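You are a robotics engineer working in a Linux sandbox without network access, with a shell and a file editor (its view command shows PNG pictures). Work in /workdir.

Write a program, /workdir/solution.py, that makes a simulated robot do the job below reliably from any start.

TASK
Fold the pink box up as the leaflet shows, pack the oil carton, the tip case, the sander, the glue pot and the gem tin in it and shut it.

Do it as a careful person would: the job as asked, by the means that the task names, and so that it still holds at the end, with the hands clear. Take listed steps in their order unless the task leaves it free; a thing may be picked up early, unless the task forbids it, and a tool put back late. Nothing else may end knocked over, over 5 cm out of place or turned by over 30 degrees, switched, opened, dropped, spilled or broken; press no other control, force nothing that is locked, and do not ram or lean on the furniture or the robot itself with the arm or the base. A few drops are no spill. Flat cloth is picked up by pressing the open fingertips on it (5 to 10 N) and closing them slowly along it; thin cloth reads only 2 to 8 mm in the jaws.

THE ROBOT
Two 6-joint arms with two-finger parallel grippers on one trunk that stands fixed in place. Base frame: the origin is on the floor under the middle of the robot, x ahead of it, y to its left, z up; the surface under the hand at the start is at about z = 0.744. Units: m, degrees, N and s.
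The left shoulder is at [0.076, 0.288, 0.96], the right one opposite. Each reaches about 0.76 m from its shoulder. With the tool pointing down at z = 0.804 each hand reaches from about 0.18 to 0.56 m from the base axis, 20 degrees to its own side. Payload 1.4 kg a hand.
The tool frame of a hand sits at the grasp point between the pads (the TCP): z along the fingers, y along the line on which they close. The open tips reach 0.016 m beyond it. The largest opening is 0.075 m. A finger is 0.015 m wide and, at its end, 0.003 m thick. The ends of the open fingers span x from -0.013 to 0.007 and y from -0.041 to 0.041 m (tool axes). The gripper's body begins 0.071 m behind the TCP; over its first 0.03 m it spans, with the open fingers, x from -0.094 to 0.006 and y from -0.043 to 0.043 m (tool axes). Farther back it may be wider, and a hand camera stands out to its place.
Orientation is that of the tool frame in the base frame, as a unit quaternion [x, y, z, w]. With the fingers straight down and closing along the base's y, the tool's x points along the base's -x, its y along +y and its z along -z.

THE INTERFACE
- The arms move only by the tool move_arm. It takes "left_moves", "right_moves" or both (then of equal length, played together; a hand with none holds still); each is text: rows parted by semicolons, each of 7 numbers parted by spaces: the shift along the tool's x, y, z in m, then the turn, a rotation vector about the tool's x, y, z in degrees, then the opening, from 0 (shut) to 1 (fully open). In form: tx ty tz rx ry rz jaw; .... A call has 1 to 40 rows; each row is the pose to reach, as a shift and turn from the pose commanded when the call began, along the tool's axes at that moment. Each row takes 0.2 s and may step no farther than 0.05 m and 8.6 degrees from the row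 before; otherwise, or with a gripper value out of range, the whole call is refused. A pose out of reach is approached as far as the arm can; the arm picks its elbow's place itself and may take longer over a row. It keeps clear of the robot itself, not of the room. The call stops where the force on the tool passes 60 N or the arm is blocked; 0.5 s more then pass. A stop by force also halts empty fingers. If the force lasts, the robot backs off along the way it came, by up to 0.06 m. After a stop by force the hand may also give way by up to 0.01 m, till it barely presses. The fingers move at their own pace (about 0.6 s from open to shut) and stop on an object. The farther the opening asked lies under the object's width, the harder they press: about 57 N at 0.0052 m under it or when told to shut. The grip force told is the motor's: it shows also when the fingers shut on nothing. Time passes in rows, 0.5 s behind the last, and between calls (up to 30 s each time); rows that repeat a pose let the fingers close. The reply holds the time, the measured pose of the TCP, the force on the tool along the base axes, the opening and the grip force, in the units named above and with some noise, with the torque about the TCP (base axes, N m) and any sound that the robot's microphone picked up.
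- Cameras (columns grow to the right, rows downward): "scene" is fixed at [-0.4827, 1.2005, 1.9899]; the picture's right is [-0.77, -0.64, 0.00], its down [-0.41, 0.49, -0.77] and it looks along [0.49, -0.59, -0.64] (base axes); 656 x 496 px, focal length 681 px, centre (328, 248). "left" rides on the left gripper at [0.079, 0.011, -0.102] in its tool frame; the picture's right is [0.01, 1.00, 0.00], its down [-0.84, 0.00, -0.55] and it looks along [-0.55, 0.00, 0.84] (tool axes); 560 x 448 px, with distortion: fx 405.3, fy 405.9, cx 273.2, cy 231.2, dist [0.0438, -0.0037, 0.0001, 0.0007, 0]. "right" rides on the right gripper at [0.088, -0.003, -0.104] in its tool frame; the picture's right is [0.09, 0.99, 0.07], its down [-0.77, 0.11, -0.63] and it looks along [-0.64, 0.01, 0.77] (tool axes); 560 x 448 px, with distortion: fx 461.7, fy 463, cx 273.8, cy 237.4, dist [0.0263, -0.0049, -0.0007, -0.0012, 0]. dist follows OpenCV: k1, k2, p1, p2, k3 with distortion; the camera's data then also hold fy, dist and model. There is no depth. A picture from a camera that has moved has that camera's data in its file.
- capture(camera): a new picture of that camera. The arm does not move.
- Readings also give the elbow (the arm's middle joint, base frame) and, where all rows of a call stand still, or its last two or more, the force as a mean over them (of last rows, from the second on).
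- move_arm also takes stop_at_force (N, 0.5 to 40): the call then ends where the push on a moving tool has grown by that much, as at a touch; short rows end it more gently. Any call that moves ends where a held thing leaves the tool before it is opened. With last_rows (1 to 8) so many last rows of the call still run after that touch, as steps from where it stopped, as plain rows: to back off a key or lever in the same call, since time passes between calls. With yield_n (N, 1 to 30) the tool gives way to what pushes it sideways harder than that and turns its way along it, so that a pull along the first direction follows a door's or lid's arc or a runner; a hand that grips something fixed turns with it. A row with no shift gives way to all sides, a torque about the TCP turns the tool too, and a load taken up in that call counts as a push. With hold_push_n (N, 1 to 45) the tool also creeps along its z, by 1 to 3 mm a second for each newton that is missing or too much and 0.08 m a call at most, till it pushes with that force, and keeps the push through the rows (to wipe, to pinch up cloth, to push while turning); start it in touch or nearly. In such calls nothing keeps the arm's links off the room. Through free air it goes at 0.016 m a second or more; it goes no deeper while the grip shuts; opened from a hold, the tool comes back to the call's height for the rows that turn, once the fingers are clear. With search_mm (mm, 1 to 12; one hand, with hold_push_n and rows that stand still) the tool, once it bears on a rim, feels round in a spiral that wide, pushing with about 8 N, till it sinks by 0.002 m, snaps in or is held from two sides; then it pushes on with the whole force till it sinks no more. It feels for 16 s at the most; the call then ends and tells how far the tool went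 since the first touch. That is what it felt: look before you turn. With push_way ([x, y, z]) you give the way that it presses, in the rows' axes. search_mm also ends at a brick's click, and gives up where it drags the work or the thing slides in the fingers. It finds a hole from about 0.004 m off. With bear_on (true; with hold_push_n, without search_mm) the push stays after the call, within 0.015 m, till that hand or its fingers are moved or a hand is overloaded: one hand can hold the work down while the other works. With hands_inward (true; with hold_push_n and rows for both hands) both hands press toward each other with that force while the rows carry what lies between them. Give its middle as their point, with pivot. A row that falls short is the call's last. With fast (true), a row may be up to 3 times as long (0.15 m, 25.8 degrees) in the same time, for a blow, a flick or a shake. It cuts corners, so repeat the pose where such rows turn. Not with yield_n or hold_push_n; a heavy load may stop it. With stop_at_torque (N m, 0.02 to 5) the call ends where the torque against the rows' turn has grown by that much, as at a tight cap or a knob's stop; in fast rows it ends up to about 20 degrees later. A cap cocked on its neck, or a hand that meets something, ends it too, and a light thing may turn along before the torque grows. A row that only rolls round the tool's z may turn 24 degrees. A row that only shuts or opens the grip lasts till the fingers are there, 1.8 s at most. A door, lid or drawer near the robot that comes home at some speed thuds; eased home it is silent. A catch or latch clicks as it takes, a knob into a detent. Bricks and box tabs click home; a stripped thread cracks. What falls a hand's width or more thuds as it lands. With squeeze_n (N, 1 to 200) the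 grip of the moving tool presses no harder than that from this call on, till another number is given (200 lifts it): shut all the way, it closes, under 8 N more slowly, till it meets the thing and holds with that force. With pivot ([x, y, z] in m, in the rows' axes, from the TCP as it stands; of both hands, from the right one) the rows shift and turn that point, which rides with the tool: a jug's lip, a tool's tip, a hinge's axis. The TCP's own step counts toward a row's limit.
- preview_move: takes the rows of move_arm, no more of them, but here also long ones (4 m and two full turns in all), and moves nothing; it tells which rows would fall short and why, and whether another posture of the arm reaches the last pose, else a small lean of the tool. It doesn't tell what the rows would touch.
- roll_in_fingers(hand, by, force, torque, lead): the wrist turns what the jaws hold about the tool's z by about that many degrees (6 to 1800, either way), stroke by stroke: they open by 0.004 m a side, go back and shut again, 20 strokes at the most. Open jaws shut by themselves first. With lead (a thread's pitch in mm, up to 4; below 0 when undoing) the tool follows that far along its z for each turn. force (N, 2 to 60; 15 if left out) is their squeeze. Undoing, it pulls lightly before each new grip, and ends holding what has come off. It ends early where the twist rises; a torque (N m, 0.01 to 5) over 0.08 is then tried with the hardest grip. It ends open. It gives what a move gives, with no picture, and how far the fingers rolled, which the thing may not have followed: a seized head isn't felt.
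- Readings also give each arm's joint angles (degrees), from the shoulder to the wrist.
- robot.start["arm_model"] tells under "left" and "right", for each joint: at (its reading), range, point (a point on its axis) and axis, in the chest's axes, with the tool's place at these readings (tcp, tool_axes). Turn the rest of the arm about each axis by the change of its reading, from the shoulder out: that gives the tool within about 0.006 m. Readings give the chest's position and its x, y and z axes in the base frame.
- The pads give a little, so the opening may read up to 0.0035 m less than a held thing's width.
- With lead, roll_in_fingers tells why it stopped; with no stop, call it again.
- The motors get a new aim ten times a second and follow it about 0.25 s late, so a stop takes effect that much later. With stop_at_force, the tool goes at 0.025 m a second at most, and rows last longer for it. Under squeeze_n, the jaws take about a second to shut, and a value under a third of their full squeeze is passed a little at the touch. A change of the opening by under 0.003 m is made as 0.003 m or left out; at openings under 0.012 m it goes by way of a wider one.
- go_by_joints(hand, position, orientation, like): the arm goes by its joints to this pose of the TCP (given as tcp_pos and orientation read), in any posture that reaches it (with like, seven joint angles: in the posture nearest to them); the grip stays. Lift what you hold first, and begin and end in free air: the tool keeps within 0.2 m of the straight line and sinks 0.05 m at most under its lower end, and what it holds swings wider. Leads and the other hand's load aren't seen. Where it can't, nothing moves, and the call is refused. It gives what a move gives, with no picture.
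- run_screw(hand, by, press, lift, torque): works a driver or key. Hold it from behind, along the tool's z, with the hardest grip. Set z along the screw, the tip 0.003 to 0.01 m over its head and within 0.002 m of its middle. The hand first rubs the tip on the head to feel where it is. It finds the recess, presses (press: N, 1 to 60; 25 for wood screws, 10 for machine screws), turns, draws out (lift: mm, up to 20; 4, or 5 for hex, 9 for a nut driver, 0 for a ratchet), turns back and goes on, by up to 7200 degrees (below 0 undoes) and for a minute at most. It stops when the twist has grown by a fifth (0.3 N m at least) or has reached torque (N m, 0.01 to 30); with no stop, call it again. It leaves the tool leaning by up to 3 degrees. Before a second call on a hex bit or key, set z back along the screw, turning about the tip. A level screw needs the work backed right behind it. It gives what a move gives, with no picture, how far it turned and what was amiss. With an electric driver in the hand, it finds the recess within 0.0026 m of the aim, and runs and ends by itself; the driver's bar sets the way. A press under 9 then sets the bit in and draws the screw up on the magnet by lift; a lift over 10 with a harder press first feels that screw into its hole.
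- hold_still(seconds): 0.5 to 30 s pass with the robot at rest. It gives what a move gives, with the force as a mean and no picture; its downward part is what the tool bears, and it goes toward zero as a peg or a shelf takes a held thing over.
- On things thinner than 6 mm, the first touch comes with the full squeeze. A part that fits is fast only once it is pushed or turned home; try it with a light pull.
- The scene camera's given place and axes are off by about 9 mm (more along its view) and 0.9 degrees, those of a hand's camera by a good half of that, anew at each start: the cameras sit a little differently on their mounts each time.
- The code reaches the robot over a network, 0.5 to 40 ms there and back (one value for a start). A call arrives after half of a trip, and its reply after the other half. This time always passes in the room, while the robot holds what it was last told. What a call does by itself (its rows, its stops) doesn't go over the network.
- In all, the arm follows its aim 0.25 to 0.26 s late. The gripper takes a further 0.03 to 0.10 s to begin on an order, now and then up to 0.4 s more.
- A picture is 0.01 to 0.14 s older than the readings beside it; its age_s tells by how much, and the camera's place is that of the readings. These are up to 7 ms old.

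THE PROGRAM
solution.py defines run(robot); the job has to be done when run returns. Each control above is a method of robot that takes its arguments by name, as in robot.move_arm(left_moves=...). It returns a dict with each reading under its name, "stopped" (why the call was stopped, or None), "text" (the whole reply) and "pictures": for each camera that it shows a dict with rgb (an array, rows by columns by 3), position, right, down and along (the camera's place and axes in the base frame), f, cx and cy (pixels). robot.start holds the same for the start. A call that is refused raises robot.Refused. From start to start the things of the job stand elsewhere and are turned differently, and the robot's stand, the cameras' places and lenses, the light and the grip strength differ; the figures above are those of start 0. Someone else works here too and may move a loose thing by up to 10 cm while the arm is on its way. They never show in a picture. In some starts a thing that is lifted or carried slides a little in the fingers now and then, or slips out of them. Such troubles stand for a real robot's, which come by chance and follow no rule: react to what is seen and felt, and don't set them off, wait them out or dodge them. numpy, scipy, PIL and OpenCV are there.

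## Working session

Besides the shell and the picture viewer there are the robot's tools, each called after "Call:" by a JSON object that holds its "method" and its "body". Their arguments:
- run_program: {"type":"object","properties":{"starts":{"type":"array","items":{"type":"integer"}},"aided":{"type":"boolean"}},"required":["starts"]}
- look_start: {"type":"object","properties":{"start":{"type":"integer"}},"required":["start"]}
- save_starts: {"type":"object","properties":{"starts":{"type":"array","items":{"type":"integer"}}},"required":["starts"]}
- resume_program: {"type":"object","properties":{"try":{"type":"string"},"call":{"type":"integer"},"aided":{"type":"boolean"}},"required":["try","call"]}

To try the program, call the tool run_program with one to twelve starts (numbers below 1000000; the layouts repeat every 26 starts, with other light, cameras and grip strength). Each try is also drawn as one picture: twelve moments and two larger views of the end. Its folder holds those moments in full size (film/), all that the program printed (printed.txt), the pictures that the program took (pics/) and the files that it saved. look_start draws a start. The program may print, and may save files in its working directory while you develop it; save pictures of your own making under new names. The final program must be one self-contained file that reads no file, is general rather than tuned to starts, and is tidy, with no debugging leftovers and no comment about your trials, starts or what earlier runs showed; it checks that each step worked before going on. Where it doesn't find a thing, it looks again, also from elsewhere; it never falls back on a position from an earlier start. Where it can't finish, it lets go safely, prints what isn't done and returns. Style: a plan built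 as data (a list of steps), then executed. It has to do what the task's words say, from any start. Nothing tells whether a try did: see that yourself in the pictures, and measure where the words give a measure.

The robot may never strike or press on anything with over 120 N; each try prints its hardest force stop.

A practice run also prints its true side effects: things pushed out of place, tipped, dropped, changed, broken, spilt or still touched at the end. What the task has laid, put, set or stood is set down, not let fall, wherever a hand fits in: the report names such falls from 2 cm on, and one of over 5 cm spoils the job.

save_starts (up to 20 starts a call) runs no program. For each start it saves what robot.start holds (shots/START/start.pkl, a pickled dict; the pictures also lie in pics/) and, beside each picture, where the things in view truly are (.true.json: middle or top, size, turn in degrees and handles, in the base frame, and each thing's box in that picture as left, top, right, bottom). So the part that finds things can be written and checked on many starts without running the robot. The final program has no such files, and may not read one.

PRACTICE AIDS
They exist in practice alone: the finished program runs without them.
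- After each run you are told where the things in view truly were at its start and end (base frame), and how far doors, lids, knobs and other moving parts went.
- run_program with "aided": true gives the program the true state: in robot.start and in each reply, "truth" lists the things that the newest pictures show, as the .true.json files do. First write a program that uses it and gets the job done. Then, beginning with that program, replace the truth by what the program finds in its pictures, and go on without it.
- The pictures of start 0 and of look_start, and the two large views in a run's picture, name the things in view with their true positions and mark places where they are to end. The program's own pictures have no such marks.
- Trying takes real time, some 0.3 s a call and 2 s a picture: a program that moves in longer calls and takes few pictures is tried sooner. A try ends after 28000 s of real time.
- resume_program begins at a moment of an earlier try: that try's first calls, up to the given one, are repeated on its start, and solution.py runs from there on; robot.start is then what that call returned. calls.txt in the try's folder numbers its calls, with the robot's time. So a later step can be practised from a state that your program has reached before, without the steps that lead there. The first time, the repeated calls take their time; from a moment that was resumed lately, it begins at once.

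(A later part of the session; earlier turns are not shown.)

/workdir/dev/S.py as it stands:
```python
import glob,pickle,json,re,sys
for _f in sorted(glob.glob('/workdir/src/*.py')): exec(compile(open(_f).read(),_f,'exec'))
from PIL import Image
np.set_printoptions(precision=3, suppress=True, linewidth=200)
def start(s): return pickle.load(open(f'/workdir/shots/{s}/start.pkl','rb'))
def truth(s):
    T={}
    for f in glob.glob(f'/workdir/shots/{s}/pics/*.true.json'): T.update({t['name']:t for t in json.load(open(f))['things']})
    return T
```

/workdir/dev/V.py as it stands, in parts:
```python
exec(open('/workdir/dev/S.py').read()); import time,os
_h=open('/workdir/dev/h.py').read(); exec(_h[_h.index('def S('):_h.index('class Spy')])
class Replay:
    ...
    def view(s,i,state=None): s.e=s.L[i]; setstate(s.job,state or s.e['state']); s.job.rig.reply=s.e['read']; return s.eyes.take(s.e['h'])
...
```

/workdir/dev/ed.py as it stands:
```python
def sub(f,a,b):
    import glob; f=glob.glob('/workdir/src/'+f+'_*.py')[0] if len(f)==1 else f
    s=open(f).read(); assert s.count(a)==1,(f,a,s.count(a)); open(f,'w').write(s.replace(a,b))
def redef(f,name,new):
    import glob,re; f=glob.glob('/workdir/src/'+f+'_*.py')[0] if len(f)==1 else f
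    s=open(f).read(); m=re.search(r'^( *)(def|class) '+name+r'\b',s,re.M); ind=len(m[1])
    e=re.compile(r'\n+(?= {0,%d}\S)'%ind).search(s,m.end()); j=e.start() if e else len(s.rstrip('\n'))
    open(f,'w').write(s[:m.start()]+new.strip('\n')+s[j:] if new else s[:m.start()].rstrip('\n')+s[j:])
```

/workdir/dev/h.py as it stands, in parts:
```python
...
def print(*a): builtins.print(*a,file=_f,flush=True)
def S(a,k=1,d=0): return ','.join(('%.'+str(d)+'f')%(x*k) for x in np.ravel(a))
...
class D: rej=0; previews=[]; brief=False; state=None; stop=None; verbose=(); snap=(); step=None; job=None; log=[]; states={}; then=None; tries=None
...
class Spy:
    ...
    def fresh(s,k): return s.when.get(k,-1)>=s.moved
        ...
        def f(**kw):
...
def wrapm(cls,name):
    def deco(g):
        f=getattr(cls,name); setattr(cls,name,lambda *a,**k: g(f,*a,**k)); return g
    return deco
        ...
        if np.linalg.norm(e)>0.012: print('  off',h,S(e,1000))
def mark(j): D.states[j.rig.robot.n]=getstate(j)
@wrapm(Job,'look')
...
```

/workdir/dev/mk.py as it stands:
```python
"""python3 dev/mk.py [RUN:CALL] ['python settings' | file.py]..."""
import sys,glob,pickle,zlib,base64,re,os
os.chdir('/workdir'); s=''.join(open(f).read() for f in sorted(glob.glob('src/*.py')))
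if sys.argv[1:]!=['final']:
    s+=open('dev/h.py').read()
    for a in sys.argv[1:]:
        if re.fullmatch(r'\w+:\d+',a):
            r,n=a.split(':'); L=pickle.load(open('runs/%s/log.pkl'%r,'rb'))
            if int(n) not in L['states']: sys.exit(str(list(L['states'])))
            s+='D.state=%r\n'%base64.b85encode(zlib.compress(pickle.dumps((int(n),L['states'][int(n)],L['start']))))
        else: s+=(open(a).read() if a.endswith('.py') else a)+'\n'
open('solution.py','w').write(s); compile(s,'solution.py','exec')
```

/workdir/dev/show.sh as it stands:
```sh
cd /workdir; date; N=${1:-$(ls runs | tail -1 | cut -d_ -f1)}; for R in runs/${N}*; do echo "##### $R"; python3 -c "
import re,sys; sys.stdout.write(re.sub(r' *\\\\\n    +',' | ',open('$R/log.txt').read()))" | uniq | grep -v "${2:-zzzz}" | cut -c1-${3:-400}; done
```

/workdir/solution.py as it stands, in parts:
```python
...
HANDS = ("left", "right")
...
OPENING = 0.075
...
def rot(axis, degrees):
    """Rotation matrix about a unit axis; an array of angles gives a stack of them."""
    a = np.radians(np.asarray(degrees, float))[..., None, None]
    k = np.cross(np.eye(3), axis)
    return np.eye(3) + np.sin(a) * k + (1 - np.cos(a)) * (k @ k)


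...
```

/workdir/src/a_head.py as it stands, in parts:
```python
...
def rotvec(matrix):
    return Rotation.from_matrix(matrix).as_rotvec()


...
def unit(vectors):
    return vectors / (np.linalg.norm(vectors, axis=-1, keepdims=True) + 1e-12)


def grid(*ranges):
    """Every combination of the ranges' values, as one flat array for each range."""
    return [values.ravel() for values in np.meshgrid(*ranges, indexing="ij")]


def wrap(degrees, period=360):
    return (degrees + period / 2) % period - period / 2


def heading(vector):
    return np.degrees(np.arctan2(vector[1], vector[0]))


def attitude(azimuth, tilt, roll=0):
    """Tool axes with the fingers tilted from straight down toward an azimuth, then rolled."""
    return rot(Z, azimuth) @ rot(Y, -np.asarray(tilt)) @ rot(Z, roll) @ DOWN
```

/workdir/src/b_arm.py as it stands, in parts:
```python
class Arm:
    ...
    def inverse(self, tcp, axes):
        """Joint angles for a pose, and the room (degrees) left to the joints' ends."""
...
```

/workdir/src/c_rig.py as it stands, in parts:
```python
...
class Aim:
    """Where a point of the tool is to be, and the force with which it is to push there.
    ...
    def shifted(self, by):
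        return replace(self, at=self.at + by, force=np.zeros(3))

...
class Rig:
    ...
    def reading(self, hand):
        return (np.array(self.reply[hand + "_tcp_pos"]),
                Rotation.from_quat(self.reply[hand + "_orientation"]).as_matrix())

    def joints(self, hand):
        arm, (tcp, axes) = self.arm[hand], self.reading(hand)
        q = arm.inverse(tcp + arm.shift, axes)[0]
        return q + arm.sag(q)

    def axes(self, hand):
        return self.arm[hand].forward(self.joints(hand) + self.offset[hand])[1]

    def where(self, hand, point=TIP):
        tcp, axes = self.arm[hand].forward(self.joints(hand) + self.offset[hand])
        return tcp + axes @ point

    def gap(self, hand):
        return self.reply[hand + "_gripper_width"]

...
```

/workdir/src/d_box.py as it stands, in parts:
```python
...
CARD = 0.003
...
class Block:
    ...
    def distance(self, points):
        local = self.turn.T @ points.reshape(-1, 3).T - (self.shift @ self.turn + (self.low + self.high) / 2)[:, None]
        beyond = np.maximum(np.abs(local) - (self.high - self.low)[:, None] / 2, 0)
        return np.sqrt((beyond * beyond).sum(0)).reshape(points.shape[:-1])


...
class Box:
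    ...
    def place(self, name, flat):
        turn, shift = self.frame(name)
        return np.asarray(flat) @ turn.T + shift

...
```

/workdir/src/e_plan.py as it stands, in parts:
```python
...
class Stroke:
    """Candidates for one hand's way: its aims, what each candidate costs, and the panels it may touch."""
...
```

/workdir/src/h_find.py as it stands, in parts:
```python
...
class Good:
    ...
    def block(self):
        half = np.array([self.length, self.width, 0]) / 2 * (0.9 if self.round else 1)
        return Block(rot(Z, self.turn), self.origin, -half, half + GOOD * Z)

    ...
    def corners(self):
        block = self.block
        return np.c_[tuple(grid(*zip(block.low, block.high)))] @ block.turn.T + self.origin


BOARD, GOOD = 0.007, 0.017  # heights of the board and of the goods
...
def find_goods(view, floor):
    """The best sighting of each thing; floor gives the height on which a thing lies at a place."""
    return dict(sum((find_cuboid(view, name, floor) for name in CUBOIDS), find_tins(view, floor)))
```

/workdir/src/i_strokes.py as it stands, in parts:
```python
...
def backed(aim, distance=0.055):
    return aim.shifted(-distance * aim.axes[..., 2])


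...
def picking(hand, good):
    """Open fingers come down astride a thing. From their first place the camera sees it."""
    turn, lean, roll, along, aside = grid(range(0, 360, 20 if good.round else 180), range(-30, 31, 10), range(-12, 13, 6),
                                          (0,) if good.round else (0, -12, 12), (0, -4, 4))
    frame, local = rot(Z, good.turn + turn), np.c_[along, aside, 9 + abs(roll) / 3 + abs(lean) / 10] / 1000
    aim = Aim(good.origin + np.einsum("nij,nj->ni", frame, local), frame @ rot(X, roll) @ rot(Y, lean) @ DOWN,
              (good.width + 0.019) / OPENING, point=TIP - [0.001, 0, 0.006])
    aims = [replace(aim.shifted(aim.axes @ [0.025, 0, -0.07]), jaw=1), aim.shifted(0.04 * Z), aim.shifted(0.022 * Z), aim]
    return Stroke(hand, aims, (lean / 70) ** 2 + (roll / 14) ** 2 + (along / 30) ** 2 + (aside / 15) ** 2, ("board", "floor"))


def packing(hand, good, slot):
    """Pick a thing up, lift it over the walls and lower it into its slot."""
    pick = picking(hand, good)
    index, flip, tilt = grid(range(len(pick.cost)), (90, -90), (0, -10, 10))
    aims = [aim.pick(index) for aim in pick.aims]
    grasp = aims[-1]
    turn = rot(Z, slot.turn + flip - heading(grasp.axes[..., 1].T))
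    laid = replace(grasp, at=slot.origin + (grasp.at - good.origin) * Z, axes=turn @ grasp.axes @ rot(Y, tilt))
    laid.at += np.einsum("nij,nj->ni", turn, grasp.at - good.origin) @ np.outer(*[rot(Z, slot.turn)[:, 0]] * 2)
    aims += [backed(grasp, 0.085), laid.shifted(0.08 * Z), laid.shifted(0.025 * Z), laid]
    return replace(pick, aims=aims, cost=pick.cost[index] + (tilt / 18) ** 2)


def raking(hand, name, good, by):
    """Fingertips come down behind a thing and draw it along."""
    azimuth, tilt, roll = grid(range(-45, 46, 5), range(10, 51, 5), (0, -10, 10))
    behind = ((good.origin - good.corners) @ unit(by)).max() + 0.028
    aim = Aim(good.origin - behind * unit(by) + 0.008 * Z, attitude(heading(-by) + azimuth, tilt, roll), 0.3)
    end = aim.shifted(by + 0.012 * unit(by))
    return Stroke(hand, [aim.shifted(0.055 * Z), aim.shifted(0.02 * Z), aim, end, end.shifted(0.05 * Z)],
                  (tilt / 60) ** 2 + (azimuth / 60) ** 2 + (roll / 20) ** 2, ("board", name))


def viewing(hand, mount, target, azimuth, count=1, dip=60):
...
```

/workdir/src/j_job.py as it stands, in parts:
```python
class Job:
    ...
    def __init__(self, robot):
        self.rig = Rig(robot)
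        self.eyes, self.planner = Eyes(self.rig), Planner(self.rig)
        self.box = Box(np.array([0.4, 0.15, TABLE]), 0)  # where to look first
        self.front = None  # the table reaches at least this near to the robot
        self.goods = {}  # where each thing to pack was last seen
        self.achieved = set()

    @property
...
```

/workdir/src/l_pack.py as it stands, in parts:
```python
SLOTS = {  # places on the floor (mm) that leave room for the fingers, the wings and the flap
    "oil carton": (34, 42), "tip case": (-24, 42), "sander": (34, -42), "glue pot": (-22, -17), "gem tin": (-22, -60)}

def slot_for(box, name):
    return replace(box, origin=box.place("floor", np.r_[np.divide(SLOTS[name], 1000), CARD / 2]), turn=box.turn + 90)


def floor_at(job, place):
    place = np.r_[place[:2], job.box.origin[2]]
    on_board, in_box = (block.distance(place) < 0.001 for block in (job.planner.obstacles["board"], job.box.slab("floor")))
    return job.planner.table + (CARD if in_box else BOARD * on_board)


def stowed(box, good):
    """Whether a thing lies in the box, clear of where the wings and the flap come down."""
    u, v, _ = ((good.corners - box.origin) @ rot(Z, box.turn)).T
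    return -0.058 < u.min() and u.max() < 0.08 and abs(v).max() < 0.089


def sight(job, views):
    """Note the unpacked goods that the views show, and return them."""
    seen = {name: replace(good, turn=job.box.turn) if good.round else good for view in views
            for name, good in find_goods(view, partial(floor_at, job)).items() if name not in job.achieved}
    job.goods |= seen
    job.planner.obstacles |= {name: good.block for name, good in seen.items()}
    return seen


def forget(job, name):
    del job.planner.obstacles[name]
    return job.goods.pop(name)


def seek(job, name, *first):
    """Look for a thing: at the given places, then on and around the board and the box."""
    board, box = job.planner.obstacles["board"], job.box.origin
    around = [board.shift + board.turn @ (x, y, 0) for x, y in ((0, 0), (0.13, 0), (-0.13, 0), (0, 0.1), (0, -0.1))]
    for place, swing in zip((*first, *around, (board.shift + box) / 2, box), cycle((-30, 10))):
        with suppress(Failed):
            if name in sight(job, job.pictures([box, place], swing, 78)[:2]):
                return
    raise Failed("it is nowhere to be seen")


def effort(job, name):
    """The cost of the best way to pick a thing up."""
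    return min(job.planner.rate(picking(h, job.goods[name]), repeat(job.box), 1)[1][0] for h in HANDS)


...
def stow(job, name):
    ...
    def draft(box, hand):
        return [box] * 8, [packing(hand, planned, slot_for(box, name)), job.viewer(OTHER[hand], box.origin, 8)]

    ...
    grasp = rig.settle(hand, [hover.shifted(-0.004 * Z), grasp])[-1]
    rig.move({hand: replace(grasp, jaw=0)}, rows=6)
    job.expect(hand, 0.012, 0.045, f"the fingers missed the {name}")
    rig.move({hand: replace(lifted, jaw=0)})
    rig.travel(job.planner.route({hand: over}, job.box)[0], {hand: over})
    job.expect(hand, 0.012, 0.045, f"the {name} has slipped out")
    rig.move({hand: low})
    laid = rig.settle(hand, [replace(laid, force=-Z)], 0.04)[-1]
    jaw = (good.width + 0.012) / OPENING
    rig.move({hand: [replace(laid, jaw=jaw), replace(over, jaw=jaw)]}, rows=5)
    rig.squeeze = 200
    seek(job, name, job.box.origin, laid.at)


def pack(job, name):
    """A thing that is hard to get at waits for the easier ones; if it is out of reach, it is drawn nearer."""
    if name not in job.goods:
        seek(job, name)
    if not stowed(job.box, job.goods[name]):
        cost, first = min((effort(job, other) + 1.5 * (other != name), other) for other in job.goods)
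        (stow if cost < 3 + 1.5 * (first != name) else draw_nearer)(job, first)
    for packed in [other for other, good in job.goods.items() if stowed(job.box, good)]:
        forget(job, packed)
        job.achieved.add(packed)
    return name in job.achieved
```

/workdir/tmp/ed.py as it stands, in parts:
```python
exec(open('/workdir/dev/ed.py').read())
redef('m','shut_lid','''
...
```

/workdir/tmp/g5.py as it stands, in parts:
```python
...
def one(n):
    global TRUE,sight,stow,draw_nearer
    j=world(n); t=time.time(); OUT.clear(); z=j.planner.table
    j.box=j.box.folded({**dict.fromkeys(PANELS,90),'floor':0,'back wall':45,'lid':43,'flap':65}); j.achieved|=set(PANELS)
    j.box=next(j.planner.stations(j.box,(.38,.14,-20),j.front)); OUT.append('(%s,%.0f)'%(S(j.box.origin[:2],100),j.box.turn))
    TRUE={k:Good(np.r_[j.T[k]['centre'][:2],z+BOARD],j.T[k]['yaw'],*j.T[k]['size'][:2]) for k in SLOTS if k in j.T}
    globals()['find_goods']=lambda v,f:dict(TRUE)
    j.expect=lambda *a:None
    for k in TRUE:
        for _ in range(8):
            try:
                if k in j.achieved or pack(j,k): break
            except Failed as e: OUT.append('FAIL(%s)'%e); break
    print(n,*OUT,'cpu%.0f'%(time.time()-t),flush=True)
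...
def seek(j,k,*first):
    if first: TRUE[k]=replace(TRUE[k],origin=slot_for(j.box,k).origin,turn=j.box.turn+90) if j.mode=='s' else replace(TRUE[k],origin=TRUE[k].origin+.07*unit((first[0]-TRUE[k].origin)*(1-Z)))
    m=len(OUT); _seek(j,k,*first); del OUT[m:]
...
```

```bash
cd /workdir && cat > tmp/e.py <<'E'
exec(open('/workdir/dev/ed.py').read())
redef('l','pack','''
def pack(job, name):
    """A thing that is hard to get at waits for the easier ones; if it lies far off, it is drawn nearer."""
    if name not in job.goods:
        seek(job, name)
    if not stowed(job.box, job.goods[name]):
        efforts = {other: effort(job, other) for other in job.goods}
        first = name if efforts[name] < 1 else min(efforts, key=efforts.get)
        far = np.linalg.norm((job.goods[first].origin - job.rig.arm["right"].points[0])[:2]) > 0.52
        (draw_nearer if far and efforts[first] > 1 else stow)(job, first)
    for packed in [other for other, good in job.goods.items() if stowed(job.box, good)]:
        forget(job, packed)
        job.achieved.add(packed)
    return name in job.achieved
''')
sub('l','''    seen = {name: replace(good, turn=job.box.turn) if good.round else good for view in views
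            for name, good in find_goods(view, partial(floor_at, job)).items() if name not in job.achieved}
''','''    seen = {name: good for view in views for name, good in find_goods(view, partial(floor_at, job)).items()
            if name not in job.achieved}
''')
sub('l','''    u, v, _ = ((good.corners - box.origin)''','''    u, v, _ = ((replace(good, turn=box.turn if good.round else good.turn).corners - box.origin)''')
sub('l','"oil carton": (34, 42), "tip case": (-24, 42), "sander": (34, -42), "glue pot": (-22, -17), "gem tin": (-22, -60)}','"oil carton": (34, 38), "tip case": (-22, 40), "sander": (36, -43), "glue pot": (-18, -21), "gem tin": (-24, -63)}')
sub('i','(lean / 70) ** 2 + (roll / 14) ** 2 + (along / 30) ** 2','(lean / 100) ** 2 + (roll / 14) ** 2 + (along / 45) ** 2')
sub('i','''    laid = replace(grasp, at=slot.origin + (grasp.at - good.origin) * Z, axes=turn @ grasp.axes @ rot(Y, tilt))
    laid.at += np.einsum("nij,nj->ni", turn, grasp.at - good.origin) @ np.outer(*[rot(Z, slot.turn)[:, 0]] * 2)
''','''    held, across = np.einsum("nij,nj->ni", turn, grasp.at - good.origin), rot(Z, slot.turn)[:, 1]
    laid = Aim(slot.origin + held - np.outer(held @ across, across), turn @ grasp.axes @ rot(Y, tilt),
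               (good.width + 0.012) / OPENING, point=grasp.point)
''')
sub('i','held, across = np','held, closing = np'); sub('i','np.outer(held @ across, across)','np.outer(held @ closing, closing)')
sub('l','''    jaw = (good.width + 0.012) / OPENING
''','''    jaw = (rig.gap(hand) + 0.012) / OPENING
''')
E
python3 tmp/e.py; python3 tmp/g5.py 0 4 8 11 16 18 19 22 23 24 2>&1 | tail -30
```

```text
0 (38,14,-20) |oil0.1 r0.7 |tip0.3 r0.8 |san0.2 r0.8 |glu0.0 r0.1 |gem0.0 r0.1 cpu11
4 (38,18,-20) |oil0.0 [30,16,10 r0.3] r1.2 |tip0.0 r0.7 |san0.0 r1.0 |glu0.0 l0.3 |gem0.0 r0.2 cpu22
8 (38,24,-10) |oil0.0 [30,20,-60 l0.4] r0.9 |tip0.0 l0.6 |san0.1 r0.8 |glu0.1 [30,20,-40 l0.2] r0.5 |gem0.0 r0.6 cpu28
11 (38,16,-20) |oil0.3 r0.7 |tip0.1 r0.8 |san0.9 [36,16,30 r0.1] l1.4 |glu0.0 r0.4 |gem0.0 r0.1 cpu22
18 (38,14,-20) |glu0.0 r0.1 |gem0.1 r0.1 |san0.0 r0.6 |tip0.5 r0.9 |RAKEoil1.1 r4.5 |oil0.1 r0.7 cpu10
16 (38,20,-10) |oil0.0 r1.3 |tip0.0 [32,16,-30 l0.2] r0.5 |san0.0 r0.5 |glu0.0 r0.1 cpu18
22 (38,20,-10) |oil0.8 [38,18,0 r0.1] r1.2 |gem0.0 r0.0 |san0.0 r0.9 |glu0.1 r0.1 |RAKEtip16.5 -inf FAIL(the hands find no room) cpu16
19 (40,20,-20) |oil0.4 [44,16,40 l0.2] l3.5 |tip0.0 l0.5 |san0.0 [42,20,-30 l0.1] r0.9 |glu0.0 r0.2 |gem0.0 r0.2 cpu40
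23 (38,20,-20) |oil0.3 [30,12,-30 l0.3] r0.8 |tip0.2 l0.8 |san0.9 [34,16,-50 l0.2] r0.8 |glu0.0 r0.1 |gem0.0 r0.1 cpu24
24 (38,14,-20) |oil0.0 r0.7 |tip0.0 r0.7 |san0.1 r0.6 |glu0.1 r0.1 |gem0.1 r0.1 cpu8
```

```bash
cd /workdir && cat > tmp/e.py <<'E'
exec(open('/workdir/dev/ed.py').read())
s=open('/workdir/src/l_pack.py').read()
s='''

GOODS = ("oil carton", "tip case", "sander", "glue pot", "gem tin")


def free_slots(job, good):
    """Places on the floor that leave room for the fingers, the wings and the flap: four cells, one for both tins."""
    u, v = grid((0.035, -0.022), (-0.062, -0.02, 0.02, 0.062) if good.round else (-0.041, 0.041))
    trouble = 0 * u
    for other in job.packed.values():
        along, across = abs(u - other.origin[0]), abs(v - other.origin[1])
        trouble += 2 * ((along < 0.04) & (across < (good.length + other.length) / 2 - 0.006))
        trouble += (good.round and other.round) * ((along > 0.025) | (v * other.origin[1] < 0))
    return np.c_[u, v, 0 * u + CARD / 2][trouble == trouble.min()]


'''+s[s.index('def floor_at'):]
open('/workdir/src/l_pack.py','w').write(s)
redef('l','stowed','''
def tick_off(job):
    """Count as packed what lies in the box, clear of where the wings and the flap come down."""
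    for name, good in list(job.goods.items()):
        inside = replace(good, origin=(good.origin - job.box.origin) @ rot(Z, job.box.turn),
                         turn=0 if good.round else good.turn - job.box.turn)
        u, v, _ = inside.corners.T
        if -0.058 < u.min() and u.max() < 0.08 and abs(v).max() < 0.089:
            forget(job, name)
            job.packed[name] = inside
''')
sub('l','if name not in job.achieved}','if name not in job.packed}')
redef('l','pack','''
def pack(job, name):
    """A thing that is hard to get at waits for the easier ones; if it lies far off, it is drawn nearer."""
    if name not in job.goods | job.packed:
        seek(job, name)
    if name not in job.packed:
        efforts = {other: effort(job, other) for other in job.goods}
        first = name if efforts[name] < 1 else min(efforts, key=efforts.get)
        far = np.linalg.norm((job.goods[first].origin - job.rig.arm["right"].points[0])[:2]) > 0.52
        (draw_nearer if far and efforts[first] > 1 else stow)(job, first)
    return name in job.packed
''')
sub('l','''[:2]):
                return
''','''[:2]):
                return tick_off(job)
''')
sub('l','''    around = [board''','''    board.high[2] = BOARD  # from now on each thing on it is kept clear of singly
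    around = [board''')
sub('l','packing(hand, planned, slot_for(box, name))','packing(hand, planned, box, free_slots(job, planned))')
sub('z','in SLOTS','in GOODS')
sub('i','''    turn, lean, roll, along, aside = grid(range(0, 360, 20 if good.round else 180), range(-30, 31, 10), range(-12, 13, 6),
                                          (0,) if good.round else (0, -12, 12), (0, -4, 4))
''','''    choices = (range(0, 360, 20), (0,), (0,)) if good.round else ((0, 180), range(-12, 13, 6), (0, -12, 12))
    turn, roll, along, aside, lean = grid(*choices, (0, -4, 4), range(-20, 31, 10))
''')
redef('i','packing','''
def packing(hand, good, box, slots):
    """Pick a thing up, lift it over the walls and lower it into one of these slots."""
    pick = picking(hand, good)
    index, slot, flip, tilt = grid(range(len(pick.cost)), range(len(slots)), (0, 180), (0, -10, 10))
    aims, frame = [aim.pick(index) for aim in pick.aims], rot(Z, box.turn)
    grasp = aims[-1]
    turn = rot(Z, flip - heading(grasp.axes[..., 1].T))
    held = np.einsum("nij,nj->ni", turn, grasp.at - good.origin) * (1 - X)
    laid = Aim(box.place("floor", slots[slot] + held), frame @ turn @ grasp.axes @ rot(Y, tilt),
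               (good.width + 0.012) / OPENING, point=grasp.point)
    aims += [backed(grasp, 0.085), laid.shifted(0.08 * Z), laid.shifted(0.025 * Z), laid]
    return replace(pick, aims=aims, cost=pick.cost[index] + (tilt / 18) ** 2)
''')
redef('i','raking','''
def raking(hand, name, good, by):
    """Shut fingertips come down behind a thing and draw it along."""
    azimuth, tilt, roll = grid(range(-60, 61, 10), range(10, 61, 5), range(-90, 91, 15))
    behind = ((good.origin - good.corners) @ unit(by)).max() + 0.026
    aim = Aim(good.origin - behind * unit(by) + 0.008 * Z, attitude(heading(-by) + azimuth, tilt, roll))
    end = aim.shifted(by + 0.008 * unit(by))
    return Stroke(hand, [backed(aim.shifted(0.03 * Z), 0.04), aim.shifted(0.02 * Z), aim, end, end.shifted(0.05 * Z)],
                  (tilt / 60) ** 2 + (azimuth / 150) ** 2, ("board", name))
''')
E
python3 tmp/e.py; python3 - <<'E'
s=open('/workdir/tmp/g5.py').read()
s=s.replace('in SLOTS','in GOODS').replace('slot_for(j.box,k).origin',"min(j.box.place('floor',free_slots(j,TRUE[k])),key=lambda p:np.linalg.norm(p-first[1]))")
open('/workdir/tmp/g5.py','w').write(s)
E
python3 tmp/g5.py 0 4 8 11 16 18 19 22 23 24 2>&1 | tail -30
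```

```text
multiprocessing.pool.RemoteTraceback: 
"""
Traceback (most recent call last):
  File "/workdir/tmp/g5.py", line 13, in one
    if k in j.achieved or pack(j,k): break
                          ~~~~^^^^^
  File "/workdir/src/l_pack.py", line 113, in pack
    if name not in job.goods | job.packed:
                               ^^^^^^^^^^
AttributeError: 'Job' object has no attribute 'packed'
"""

The above exception was the direct cause of the following exception:

Traceback (most recent call last):
  File "/workdir/tmp/g5.py", line 22, in <module>
    import multiprocessing as mp; mp.Pool(2).map(one,list(map(int,sys.argv[1:])),1)
                                  ~~~~~~~~~~~~~~^^^^^^^^^^^^^^^^^^^^^^^^^^^^^^^^^^^
AttributeError: 'Job' object has no attribute 'packed'
```

```bash
cd /workdir && cat > tmp/e.py <<'E'
exec(open('/workdir/dev/ed.py').read())
sub('j','''was last seen
''','''was last seen
        self.packed = {}  # where each packed thing lies, in the box's own axes
''')
E
python3 tmp/e.py; python3 tmp/g5.py 0 4 8 11 16 18 19 22 23 24 2>&1 | tail -10 | cut -c1-300
```

```text
4 (38,18,-20) |oil0.0 r0.2 |tip0.0 r0.6 |san0.0 l0.5 |glu0.0 [30,16,-60 l0.3] r1.8 |gem0.0 r4.6 cpu42
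0 (38,14,-20) |oil0.1 r0.1 |tip0.3 r0.7 |san0.2 [34,4,-20 l0.2] r0.5 |glu0.0 [40,6,-60 l0.1] r1.6 |gem0.0 [34,4,-20 l0.2] r3.6 cpu43
8 (38,24,-10) |oil0.0 r0.4 |tip0.0 l0.7 |san0.1 [30,16,-50 l0.3] r0.5 |glu0.1 r1.7 |gem0.0 r5.0 cpu17
16 (38,20,-10) |oil0.0 r0.1 |tip0.0 r0.7 |san0.0 l0.6 |glu0.0 [36,14,-50 l0.2] r1.7 cpu15
11 (38,16,-20) |oil0.3 r0.3 |tip0.1 r0.7 |san0.9 [30,16,-60 l0.2] r1.0 |glu0.4 [36,18,-50 l0.2] r2.1 |gem0.0 l4.8 cpu46
18 (38,14,-20) |glu0.0 r0.1 |gem0.1 r0.1 |san0.0 r0.5 |tip0.5 r1.2 |oil0.9 [36,10,30 r0.1] r4.4 cpu14
22 (38,20,-10) |oil0.8 r1.0 |gem0.0 r0.1 |glu0.0 r0.4 |san0.0 [38,18,10 r0.1] l0.7 |RAKEtip16.5 l0.7 |tip0.2 [36,18,-60 l0.2] r1.5 cpu30
19 (40,20,-20) |oil0.4 r0.9 |tip0.0 l0.7 |san0.0 r0.9 |glu0.0 [32,22,-60 l0.2] r2.1 |gem0.0 [38,24,-60 l0.2] l4.2 cpu45
23 (38,20,-20) |oil0.3 r0.5 |tip0.0 r0.5 |san0.1 l0.5 |glu0.0 [36,14,-50 l0.2] r1.6 |gem0.0 [30,10,-60 l0.2] r3.6 cpu24
24 (38,14,-20) |oil0.0 r0.0 |tip0.0 r0.5 |san0.1 r0.8 |gem0.1 [40,12,-60 l0.2] r1.7 |RAKEglu1.6 r0.3 |glu0.1 [38,0,-60 l0.3] r3.9 cpu20
```

```bash
cd /workdir && cat > tmp/e.py <<'E'
exec(open('/workdir/dev/ed.py').read())
redef('l','free_slots','''
def free_slots(job, good):
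    slots = np.array(TIN_SLOTS if good.round else CUBOID_SLOTS) / 1000
    taken = sum((other.block.distance(slots) < 0.01 for other in job.packed.values()), np.zeros(len(slots)))
    return slots[taken == taken.min()] + CARD / 2 * Z
''')
sub('l','''"glue pot", "gem tin")
''','''"glue pot", "gem tin")
# Places on the floor (mm) that leave room for the fingers, the wings and the flap.
CUBOID_SLOTS = [(35, -41, 0), (35, 39, 0), (-22, 41, 0)]
TIN_SLOTS = [(-20, -20, 0), (-22, -62, 0)]
''')
sub('l','efforts[name] < 1 else','efforts[name] < 0.7 else'); sub('l','efforts[first] > 1 else','efforts[first] > 0.7 else')
E
python3 tmp/e.py; python3 tmp/g5.py 0 4 8 11 16 18 19 22 23 24 2>&1 | tail -10 | cut -c1-300; python3 dev/mk.py 081_start15:595 'D.tries=4'
```

```text
0 (38,14,-20) |oil0.1 r0.5 |tip0.3 [34,4,-20 l0.2] r0.5 |san0.4 r1.0 |glu0.0 r0.1 |gem0.0 r0.1 cpu14
4 (38,18,-20) |oil0.0 r0.6 |tip0.0 l0.7 |san0.0 [30,16,-60 l0.3] r0.8 |glu0.0 l0.4 |gem0.0 [34,16,-10 l0.3] r0.1 cpu26
8 (38,24,-10) |oil0.0 l1.0 |tip0.0 [30,16,-50 l0.3] r0.5 |san0.1 r0.7 |glu0.1 r0.2 |gem0.0 [30,22,-20 l0.4] r0.3 cpu18
11 (38,16,-20) |oil0.3 r0.6 |tip0.1 r1.1 |gem0.0 r0.0 |glu0.0 r0.1 |RAKEsan0.9 r0.3 |san0.1 r1.0 cpu15
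16 (38,20,-10) |oil0.0 l0.8 |tip0.0 r0.7 |san0.0 [36,14,-50 l0.2] r0.6 |glu0.0 r0.1 cpu15
18 (38,14,-20) |glu0.0 r0.1 |gem0.1 r0.1 |san0.0 r0.5 |tip0.5 r1.1 |RAKEoil0.9 r0.4 |oil0.1 r1.0 cpu11
22 (38,20,-10) |gem0.0 r0.1 |glu0.0 r0.4 |san0.0 r0.8 |RAKEoil0.8 r0.4 |oil0.1 [36,18,-60 l0.3] r1.1 |RAKEtip16.5 l0.6 |tip0.2 [36,20,40 l0.3] l1.6 cpu26
19 (40,20,-20) |oil0.4 [32,22,-60 l0.2] r1.2 |tip0.0 [32,22,-60 l0.2] r2.2 |san0.0 l0.6 |glu0.3 [36,22,-20 l0.2] r0.1 |gem0.0 r0.5 cpu45
23 (38,20,-20) |oil0.3 r0.8 |tip0.0 l1.1 |san0.1 [30,20,-30 l0.2] r1.1 |glu0.0 r0.6 |gem0.0 r0.6 cpu20
24 (38,14,-20) |oil0.0 r0.5 |tip0.0 r1.0 |san0.1 r1.0 |gem0.1 r0.1 |RAKEglu1.6 r0.3 |glu0.1 r0.1 cpu9
```

```bash
cd /workdir && sed -i 's/^CUBOID_SLOTS = .*/CUBOID_SLOTS = [(29, -41, 0), (29, 37, 0), (-21, 40, 0)]/; s/^TIN_SLOTS = .*/TIN_SLOTS = [(-21, -21, 0), (-21, -62, 0)]/' src/l_pack.py && python3 tmp/g5.py 0 4 19 22 2>&1 | tail -10 | cut -c1-300; python3 - <<'E'
s=open('/workdir/dev/h.py').read()
s=s.replace("def mark(j)","""_sight=sight
def sight(j,views):
    seen=_sight(j,views); sp=j.rig.robot; o=[]
    for k,g in seen.items():
        t=sp.T.get(k); b=sp.T.get('pink box')
        o.append(k[:3]+(' %s,%.0f'%(S((g.origin-t['centre'])[:2],1000),0 if g.round else wrap(g.turn-t['yaw'],180)) if t and sp.fresh(k) else ' ('+S(g.origin[:2],1000)+')'))
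        if floor_at(j,g.origin)==j.planner.table+CARD: o.append('IN '+S(((g.origin-j.box.origin)@rot(Z,j.box.turn))[:2],1000))
    print('  sight v%d'%len(D.log),*o); return seen
@wrapm(Job,'expect')
def _(f,j,hand,*a): print('    gap %.1f'%(j.rig.gap(hand)*1000),'\\\\'); f(j,hand,*a)
@wrapm(Rig,'settle')
def _(f,rig,hand,aims,*a):
    r=f(rig,hand,aims,*a); print('    settle',S(r[-1].at-aims[-1].at,1000),'e',S(rig.where(hand,aims[-1].point)-aims[-1].at,1000),'\\\\'); return r
def mark(j)""",1)
open('/workdir/dev/h.py','w').write(s)
E
python3 dev/mk.py 081_start15:595 'D.tries=4'
```

```text
0 (38,14,-20) |oil0.1 r0.3 |tip0.3 [34,4,-20 l0.2] r0.4 |san0.4 r0.7 |glu0.0 r0.0 |gem0.0 r0.2 cpu14
4 (38,18,-20) |oil0.0 r0.4 |tip0.0 l0.6 |san0.0 [30,16,-60 l0.3] r0.5 |glu0.0 l0.4 |gem0.0 [34,16,-10 l0.3] r0.1 cpu26
19 (40,20,-20) |oil0.4 [32,22,-60 l0.2] r1.0 |tip0.0 l0.9 |san0.0 r1.1 |glu0.3 [36,22,-20 l0.2] r0.1 |gem0.0 r0.5 cpu30
22 (38,20,-10) |gem0.0 r0.1 |glu0.0 r0.4 |san0.0 r0.6 |RAKEoil0.8 r0.4 |oil0.1 r1.4 |RAKEtip16.4 l0.6 |tip0.2 [36,18,-60 l0.2] r1.4 cpu21
```

Call:
{"method": "resume_program", "body": {"try": "081_start15", "call": 595, "aided": true}}

```text
start 15: the program ran to its end; ended at 1150 s after 160 calls; force stops 0; side effects: none; picture: runs/082_start15/film.png
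truly, at the start (base frame, m): pink box middle [0.407, 0.054, 0.741], turned -92.0 degrees; oil carton middle [0.534, -0.373, 0.757], turned 80.0 degrees; pink box inside top [0.409, 0.054, 0.742], turned -92.0 degrees; tip case middle [0.472, -0.321, 0.756], turned 96.0 degrees; sander middle [0.426, -0.288, 0.757], turned 80.0 degrees; glue pot middle [0.368, -0.253, 0.757], turned 171.0 degrees; gem tin middle [0.367, -0.18, 0.758], turned -13.0 degrees; pink box wall top middle [0.279, 0.059, 0.741], turned to -0.0 degrees (shut 90.0, open 0.0); pink box inner wall middle [0.252, 0.06, 0.741], turned to 0.0 degrees (shut 90.0, open 0.0); pink box front wall middle [0.307, 0.058, 0.741], turned to -0.0 degrees (shut 90.0, open 0.0); pink box right front ear middle [0.301, -0.063, 0.741], turned to -0.0 degrees (shut 90.0, open 0.0); kit goods board middle [0.444, -0.285, 0.744], turned -131.0 degrees; pink box right side middle [0.403, -0.066, 0.741], turned to 0.0 degrees (shut 90.0, open 0.0); pink box left front ear middle [0.309, 0.178, 0.741], turned to -0.0 degrees (shut 90.0, open 0.0); pink box left side middle [0.412, 0.175, 0.741], turned to 0.0 degrees (shut 90.0, open 0.0); pink box back wall middle [0.508, 0.051, 0.741], turned to -0.0 degrees (shut 90.0, open 0.0)
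truly, at the end (base frame, m): pink box middle [0.317, -0.02, 0.741], turned -20.0 degrees; oil carton middle [0.373, -0.007, 0.751], turned -20.0 degrees; pink box inside top [0.317, -0.019, 0.742], turned -20.0 degrees; tip case middle [0.277, -0.023, 0.75], turned -22.0 degrees; sander middle [0.299, 0.022, 0.751], turned -21.0 degrees; glue pot middle [0.337, -0.048, 0.751], turned 46.0 degrees; gem tin middle [0.368, -0.18, 0.758], turned -13.0 degrees; pink box lid flap middle [0.343, 0.053, 0.926], turned to 70.1 degrees (shut 90.0, open 0.0); pink box lid middle [0.352, 0.076, 0.849], turned to 44.0 degrees (shut 90.0, open 0.0); pink box left lid wing middle [0.261, 0.089, 0.851], turned to 95.9 degrees (shut 90.0, open 0.0); pink box right lid wing middle [0.43, 0.027, 0.851], turned to 95.1 degrees (shut 90.0, open 0.0); pink box wall top middle [0.291, -0.089, 0.789], turned to 79.5 degrees (shut 90.0, open 0.0); pink box inner wall middle [0.293, -0.086, 0.766], turned to 99.5 degrees (shut 90.0, open 0.0); pink box front wall middle [0.29, -0.092, 0.765], turned to 89.5 degrees (shut 90.0, open 0.0); pink box left back ear middle [0.277, 0.072, 0.764], turned to 90.9 degrees (shut 90.0, open 0.0); pink box back wall middle [0.348, 0.066, 0.759], turned to 50.2 degrees (shut 90.0, open 0.0)
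truly, parts that move: pink box wall top turns from 90 (shut) to 0 (open) degrees: -0 at the start, -0 to 79.7 on the way, 79.5 at the end; pink box inner wall turns from 90 (shut) to 0 (open) degrees: 0 at the start, 0 to 99.5 on the way, 99.5 at the end; pink box front wall turns from 90 (shut) to 0 (open) degrees: -0 at the start, -0 to 89.5 on the way, 89.5 at the end; pink box right front ear turns from 90 (shut) to 0 (open) degrees: -0 at the start, -0 to -0 on the way, -0 at the end; pink box right side turns from 90 (shut) to 0 (open) degrees: 0 at the start, 0 to 91.4 on the way, 91.1 at the end; pink box left front ear turns from 90 (shut) to 0 (open) degrees: -0 at the start, -0 to 89.6 on the way, 89.6 at the end; pink box left side turns from 90 (shut) to 0 (open) degrees: 0 at the start, 0 to 91.6 on the way, 91.6 at the end; pink box back wall turns from 90 (shut) to 0 (open) degrees: -0 at the start, -0 to 90.5 on the way, 50.2 at the end
```

```bash
cd /workdir && bash dev/show.sh
```

```text
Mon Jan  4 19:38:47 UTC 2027
##### runs/082_start15
== oil carton #595 t870 cpu1
  off left 1,-0,-12
  sight v3 glu -7,-5,0 oil -6,-5,0 tip -7,-4,1 san -7,-5,0
 > stow #600
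  .stand right -,0.2 rej0 0s
  glance v6 0.76 (376,198,-22) d -4,-3,0,0.2 LS=90/90 RS=90/91 LFE=90/90 RFE=90/? LBE=91/? RBE=88/? FW=90/90 WT=90/80 IW=90/99 BW=46/? LID=39/? LW=98/96 RW=98/? FL=66/65
  sight v7 oil -6,-7,0 tip -7,-4,1
    settle 1,-2,5 e 1,1,3 | gap 30.0 | gap 30.0 | settle 2,-1,-0 e -2,-3,2 \
  sight v10
  sight v13 oil -5,4,0 IN 24,-42
== tip case #624 t908 cpu4
 > stow #624
  shift to 340,40 -30
  off left -14,5,-13
  off left 7,-3,-11
  look v16 0.90 (344,39,-29) d -7,-1,0,-0.7 RBE=88/90 BW=41/? LID=42/43 RW=96/95
  .stand right -,3.6,-,0.2,0.2,-,-,0.4,0.0,-,0.2 rej0 5s
  glance v19 0.84 (345,38,-29) d -6,-2,0,-0.9 
  sight v20 glu -7,-6,0 tip -5,-5,-1 san -5,-5,1
    settle 1,-4,2 e 1,-1,1 | gap 31.9 | gap 31.9 | settle 0,-1,-1 e -1,-1,2 \
  off left 1,1,-15
  sight v23 tip -4,-2,-1 IN -20,35
== sander #656 t959 cpu10
 > stow #656
  .stand right -,0.2 rej0 1s
  glance v26 0.84 (344,39,-29) d -5,-2,0,-0.8 LID=38/42 RW=91/95
  sight v27 glu -8,-7,0 san -7,-6,0
    settle 2,-3,3 e 0,-1,1 | gap 26.7 | gap 26.7 | settle 0,-1,-1 e -2,-3,0 \
  off left 1,1,-14
  sight v30 san -3,-1,0 IN 28,31 gem -3,-5,0
== glue pot #675 t990 cpu12
 > stow #675
  .stand right -,0.1 rej0 1s
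  glance v33 0.80 (342,39,-29) d -6,-3,0,-0.7 RW=96/95
  sight v34 gem -6,-3,0 glu -5,-5,0
    settle 2,-2,3 e 2,0,2 | gap 34.8 | gap 34.8 | settle 1,-2,-0 e 0,-1,2 \
  off left 1,1,-15
  sight v37 glu -7,-4,0 IN -23,-30 gem -57,206,0 IN -21,-27
== gem tin #694 t1019 cpu14
== lid #694 t1019 cpu14
 > tuck_draft #694
  shift to 380,100 60
  off left -11,5,-17
  look v40 0.84 (375,108,61) d -5,-4,0,-0.5 LBE=89/90 BW=38/?
  .stand right -,-,-,0.6,-,1.1,0.2,0.5,-,0.3,0.1,-,0.9 rej1 5s
  off left -15,8,-18
  look v43 0.79 (351,58,65) d -4,-4,0,-0.2 BW=43/45 LID=48/42 FL=89/65
 > tuck_draft #719
  .stand right -,0.1 rej0 1s
  off left -12,5,-17
  off left 3,-1,-12
  look v46 0.79 (336,29,67) d -6,-5,0,-0.7 BW=48/49 LID=45/44 FL=67/66
 > tuck_draft #729
  .stand right -,0.2 rej0 1s
  off left -13,6,-17
  look v49 0.75 (324,1,69) d -6,-5,0,-0.2 LBE=92/91
 > tuck_draft #739
  .stand right -,0.1 rej0 1s
  off left -11,4,-17
  look v52 0.72 (311,-26,70) d -6,-6,0,-0.5 FL=71/70
GAVE UP lid
== end #755 t1150 cpu25
```

```bash
cd /workdir; cat > tmp/q.py <<'E'
exec(open('/workdir/dev/V.py').read())
R=Replay('082*'); print(list(R.states))
for i in (0,3,10,13,16,20,27,37,40):
    R.view(i); rig=R.job.rig
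    print(i,*[h[0]+' '+S(rig.joints(h))+' e '+S(rig.joints(h)+rig.offset[h]-rig.arm[h].inverse(*rig.aim[h].pose)[0],1,1) for h in HANDS])
print(rig.arm['left'].limits.T, rig.offset)
E
python3 tmp/q.py; ls runs/082_start15/film | head -20
```

```text
[595, 624, 637, 656, 675, 694, 709, 719, 729, 739, 749, 755]
0 l 27,15,96,72,101,-73 e -0.6,5.4,-3.6,3.1,-1.0,0.9 r -24,23,93,66,57,58 e 0.1,0.1,0.1,0.0,-0.2,-0.4
3 l 16,-19,132,50,92,-64 e 0.9,4.2,-2.6,3.0,0.9,2.0 r -2,57,57,71,107,101 e 0.0,-0.1,0.4,0.0,-0.5,0.1
10 l 38,11,105,68,110,-61 e -1.1,5.4,-3.8,3.5,-1.9,0.7 r 27,28,84,52,45,75 e 0.0,-0.2,0.3,-0.0,-0.4,-0.3
13 l 48,19,81,77,96,-12 e -2.2,5.6,-4.8,3.1,-2.7,-0.0 r 19,-2,124,34,49,90 e 0.1,0.1,0.3,0.0,-0.0,-0.3
16 l -2,-10,133,51,49,62 e 1.3,2.2,-1.3,0.8,2.0,3.5 r -0,36,91,52,97,84 e 0.1,0.0,0.2,-0.3,-0.6,-0.4
20 l 8,20,106,59,54,88 e -0.0,3.8,-1.7,1.9,0.7,1.8 r 42,16,97,52,75,86 e -0.1,-0.3,0.3,-0.4,-0.3,-0.1
27 l 8,19,107,59,54,88 e 0.1,3.3,-1.4,1.5,0.7,1.8 r 37,31,76,69,68,60 e 0.1,-0.3,0.4,-0.5,-0.0,-0.0
37 l -7,7,109,65,56,54 e 1.0,3.1,-1.5,1.2,2.2,3.0 r 27,9,122,11,49,104 e 0.1,-0.0,0.5,-0.9,-0.2,0.4
40 l -3,21,98,73,56,14 e 0.3,2.8,-0.7,0.9,1.3,2.6 r 30,23,92,51,52,57 e 0.2,-0.4,0.3,-0.6,-0.0,0.2
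[[-148.  -88.    2.  -88.    2. -118.]
 [ 173.  118.  175.   88.  178.  118.]] {'left': array([-0.644, -0.507,  0.598,  0.807, -1.586,  0.603]), 'right': array([ 0.442, -1.131,  0.774, -0.574,  2.53 , -1.724])}
00_594s.png
01_661s.png
02_772s.png
03_856s.png
04_874s.png
05_905s.png
06_934s.png
07_964s.png
08_995s.png
09_1042s.png
10_1119s.png
11_1150s.png
```

View /workdir/runs/082_start15/film.png

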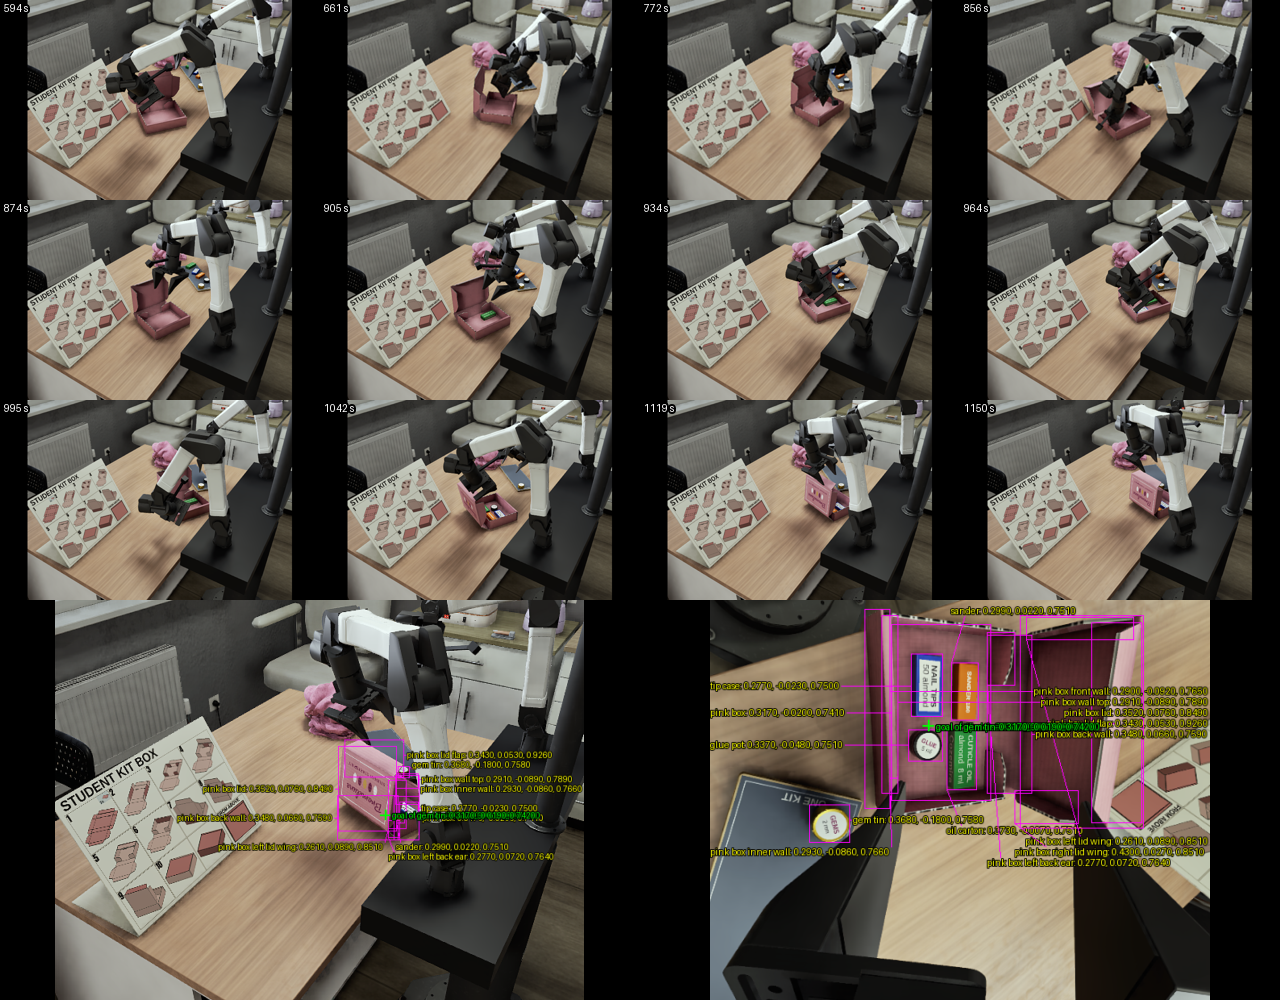

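```bash
cd /workdir && ls runs/081_start15; grep -E '^ *(56[89]|57[0-3])\b' runs/081_start15/calls.txt | cut -c1-250; cat > tmp/q.py <<'E'
exec(open('/workdir/dev/V.py').read())
R=Replay('081*')
for i in (33,36,39,42,45):
    R.view(i); rig=R.job.rig
    print(i,R.L[i]['n'],*[h[0]+' read-sent (tool) '+S((rig.reading(h)[0]-rig.sent[h][0])@rig.sent[h][1],1000)+' rot '+S(np.degrees(rotvec(rig.sent[h][1].T@rig.reading(h)[1])),1,1) for h in HANDS])
E
python3 tmp/q.py; grep -h "left the tool" runs/07*/log.txt | cut -c1-90 | head
```

```text
calls.txt
film
film.png
log.pkl
log.txt
pics
printed.txt
solution.py
568 808.0 s capture
569 812.7 s move_arm
570 815.1 s move_arm
571 817.8 s move_arm
572 821.3 s move_arm
573 823.8 s move_arm
33 560 l read-sent (tool) 0,-1,2 rot 0.3,0.2,-0.5 r read-sent (tool) -2,0,-2 rot -0.1,-0.4,-0.3
36 566 l read-sent (tool) -13,101,-27 rot -18.5,-2.0,12.8 r read-sent (tool) -1,0,1 rot -0.0,0.3,0.2
39 577 l read-sent (tool) -1,-1,9 rot 4.4,2.6,-1.0 r read-sent (tool) -1,-2,1 rot -0.1,0.2,-0.4
42 583 l read-sent (tool) -17,58,-27 rot -10.2,-2.0,2.5 r read-sent (tool) -5,2,-4 rot -0.1,-0.9,-0.3
45 593 l read-sent (tool) -3,1,11 rot 3.7,3.7,-1.7 r read-sent (tool) 2,1,-1 rot -0.2,-0.1,-0.5
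```

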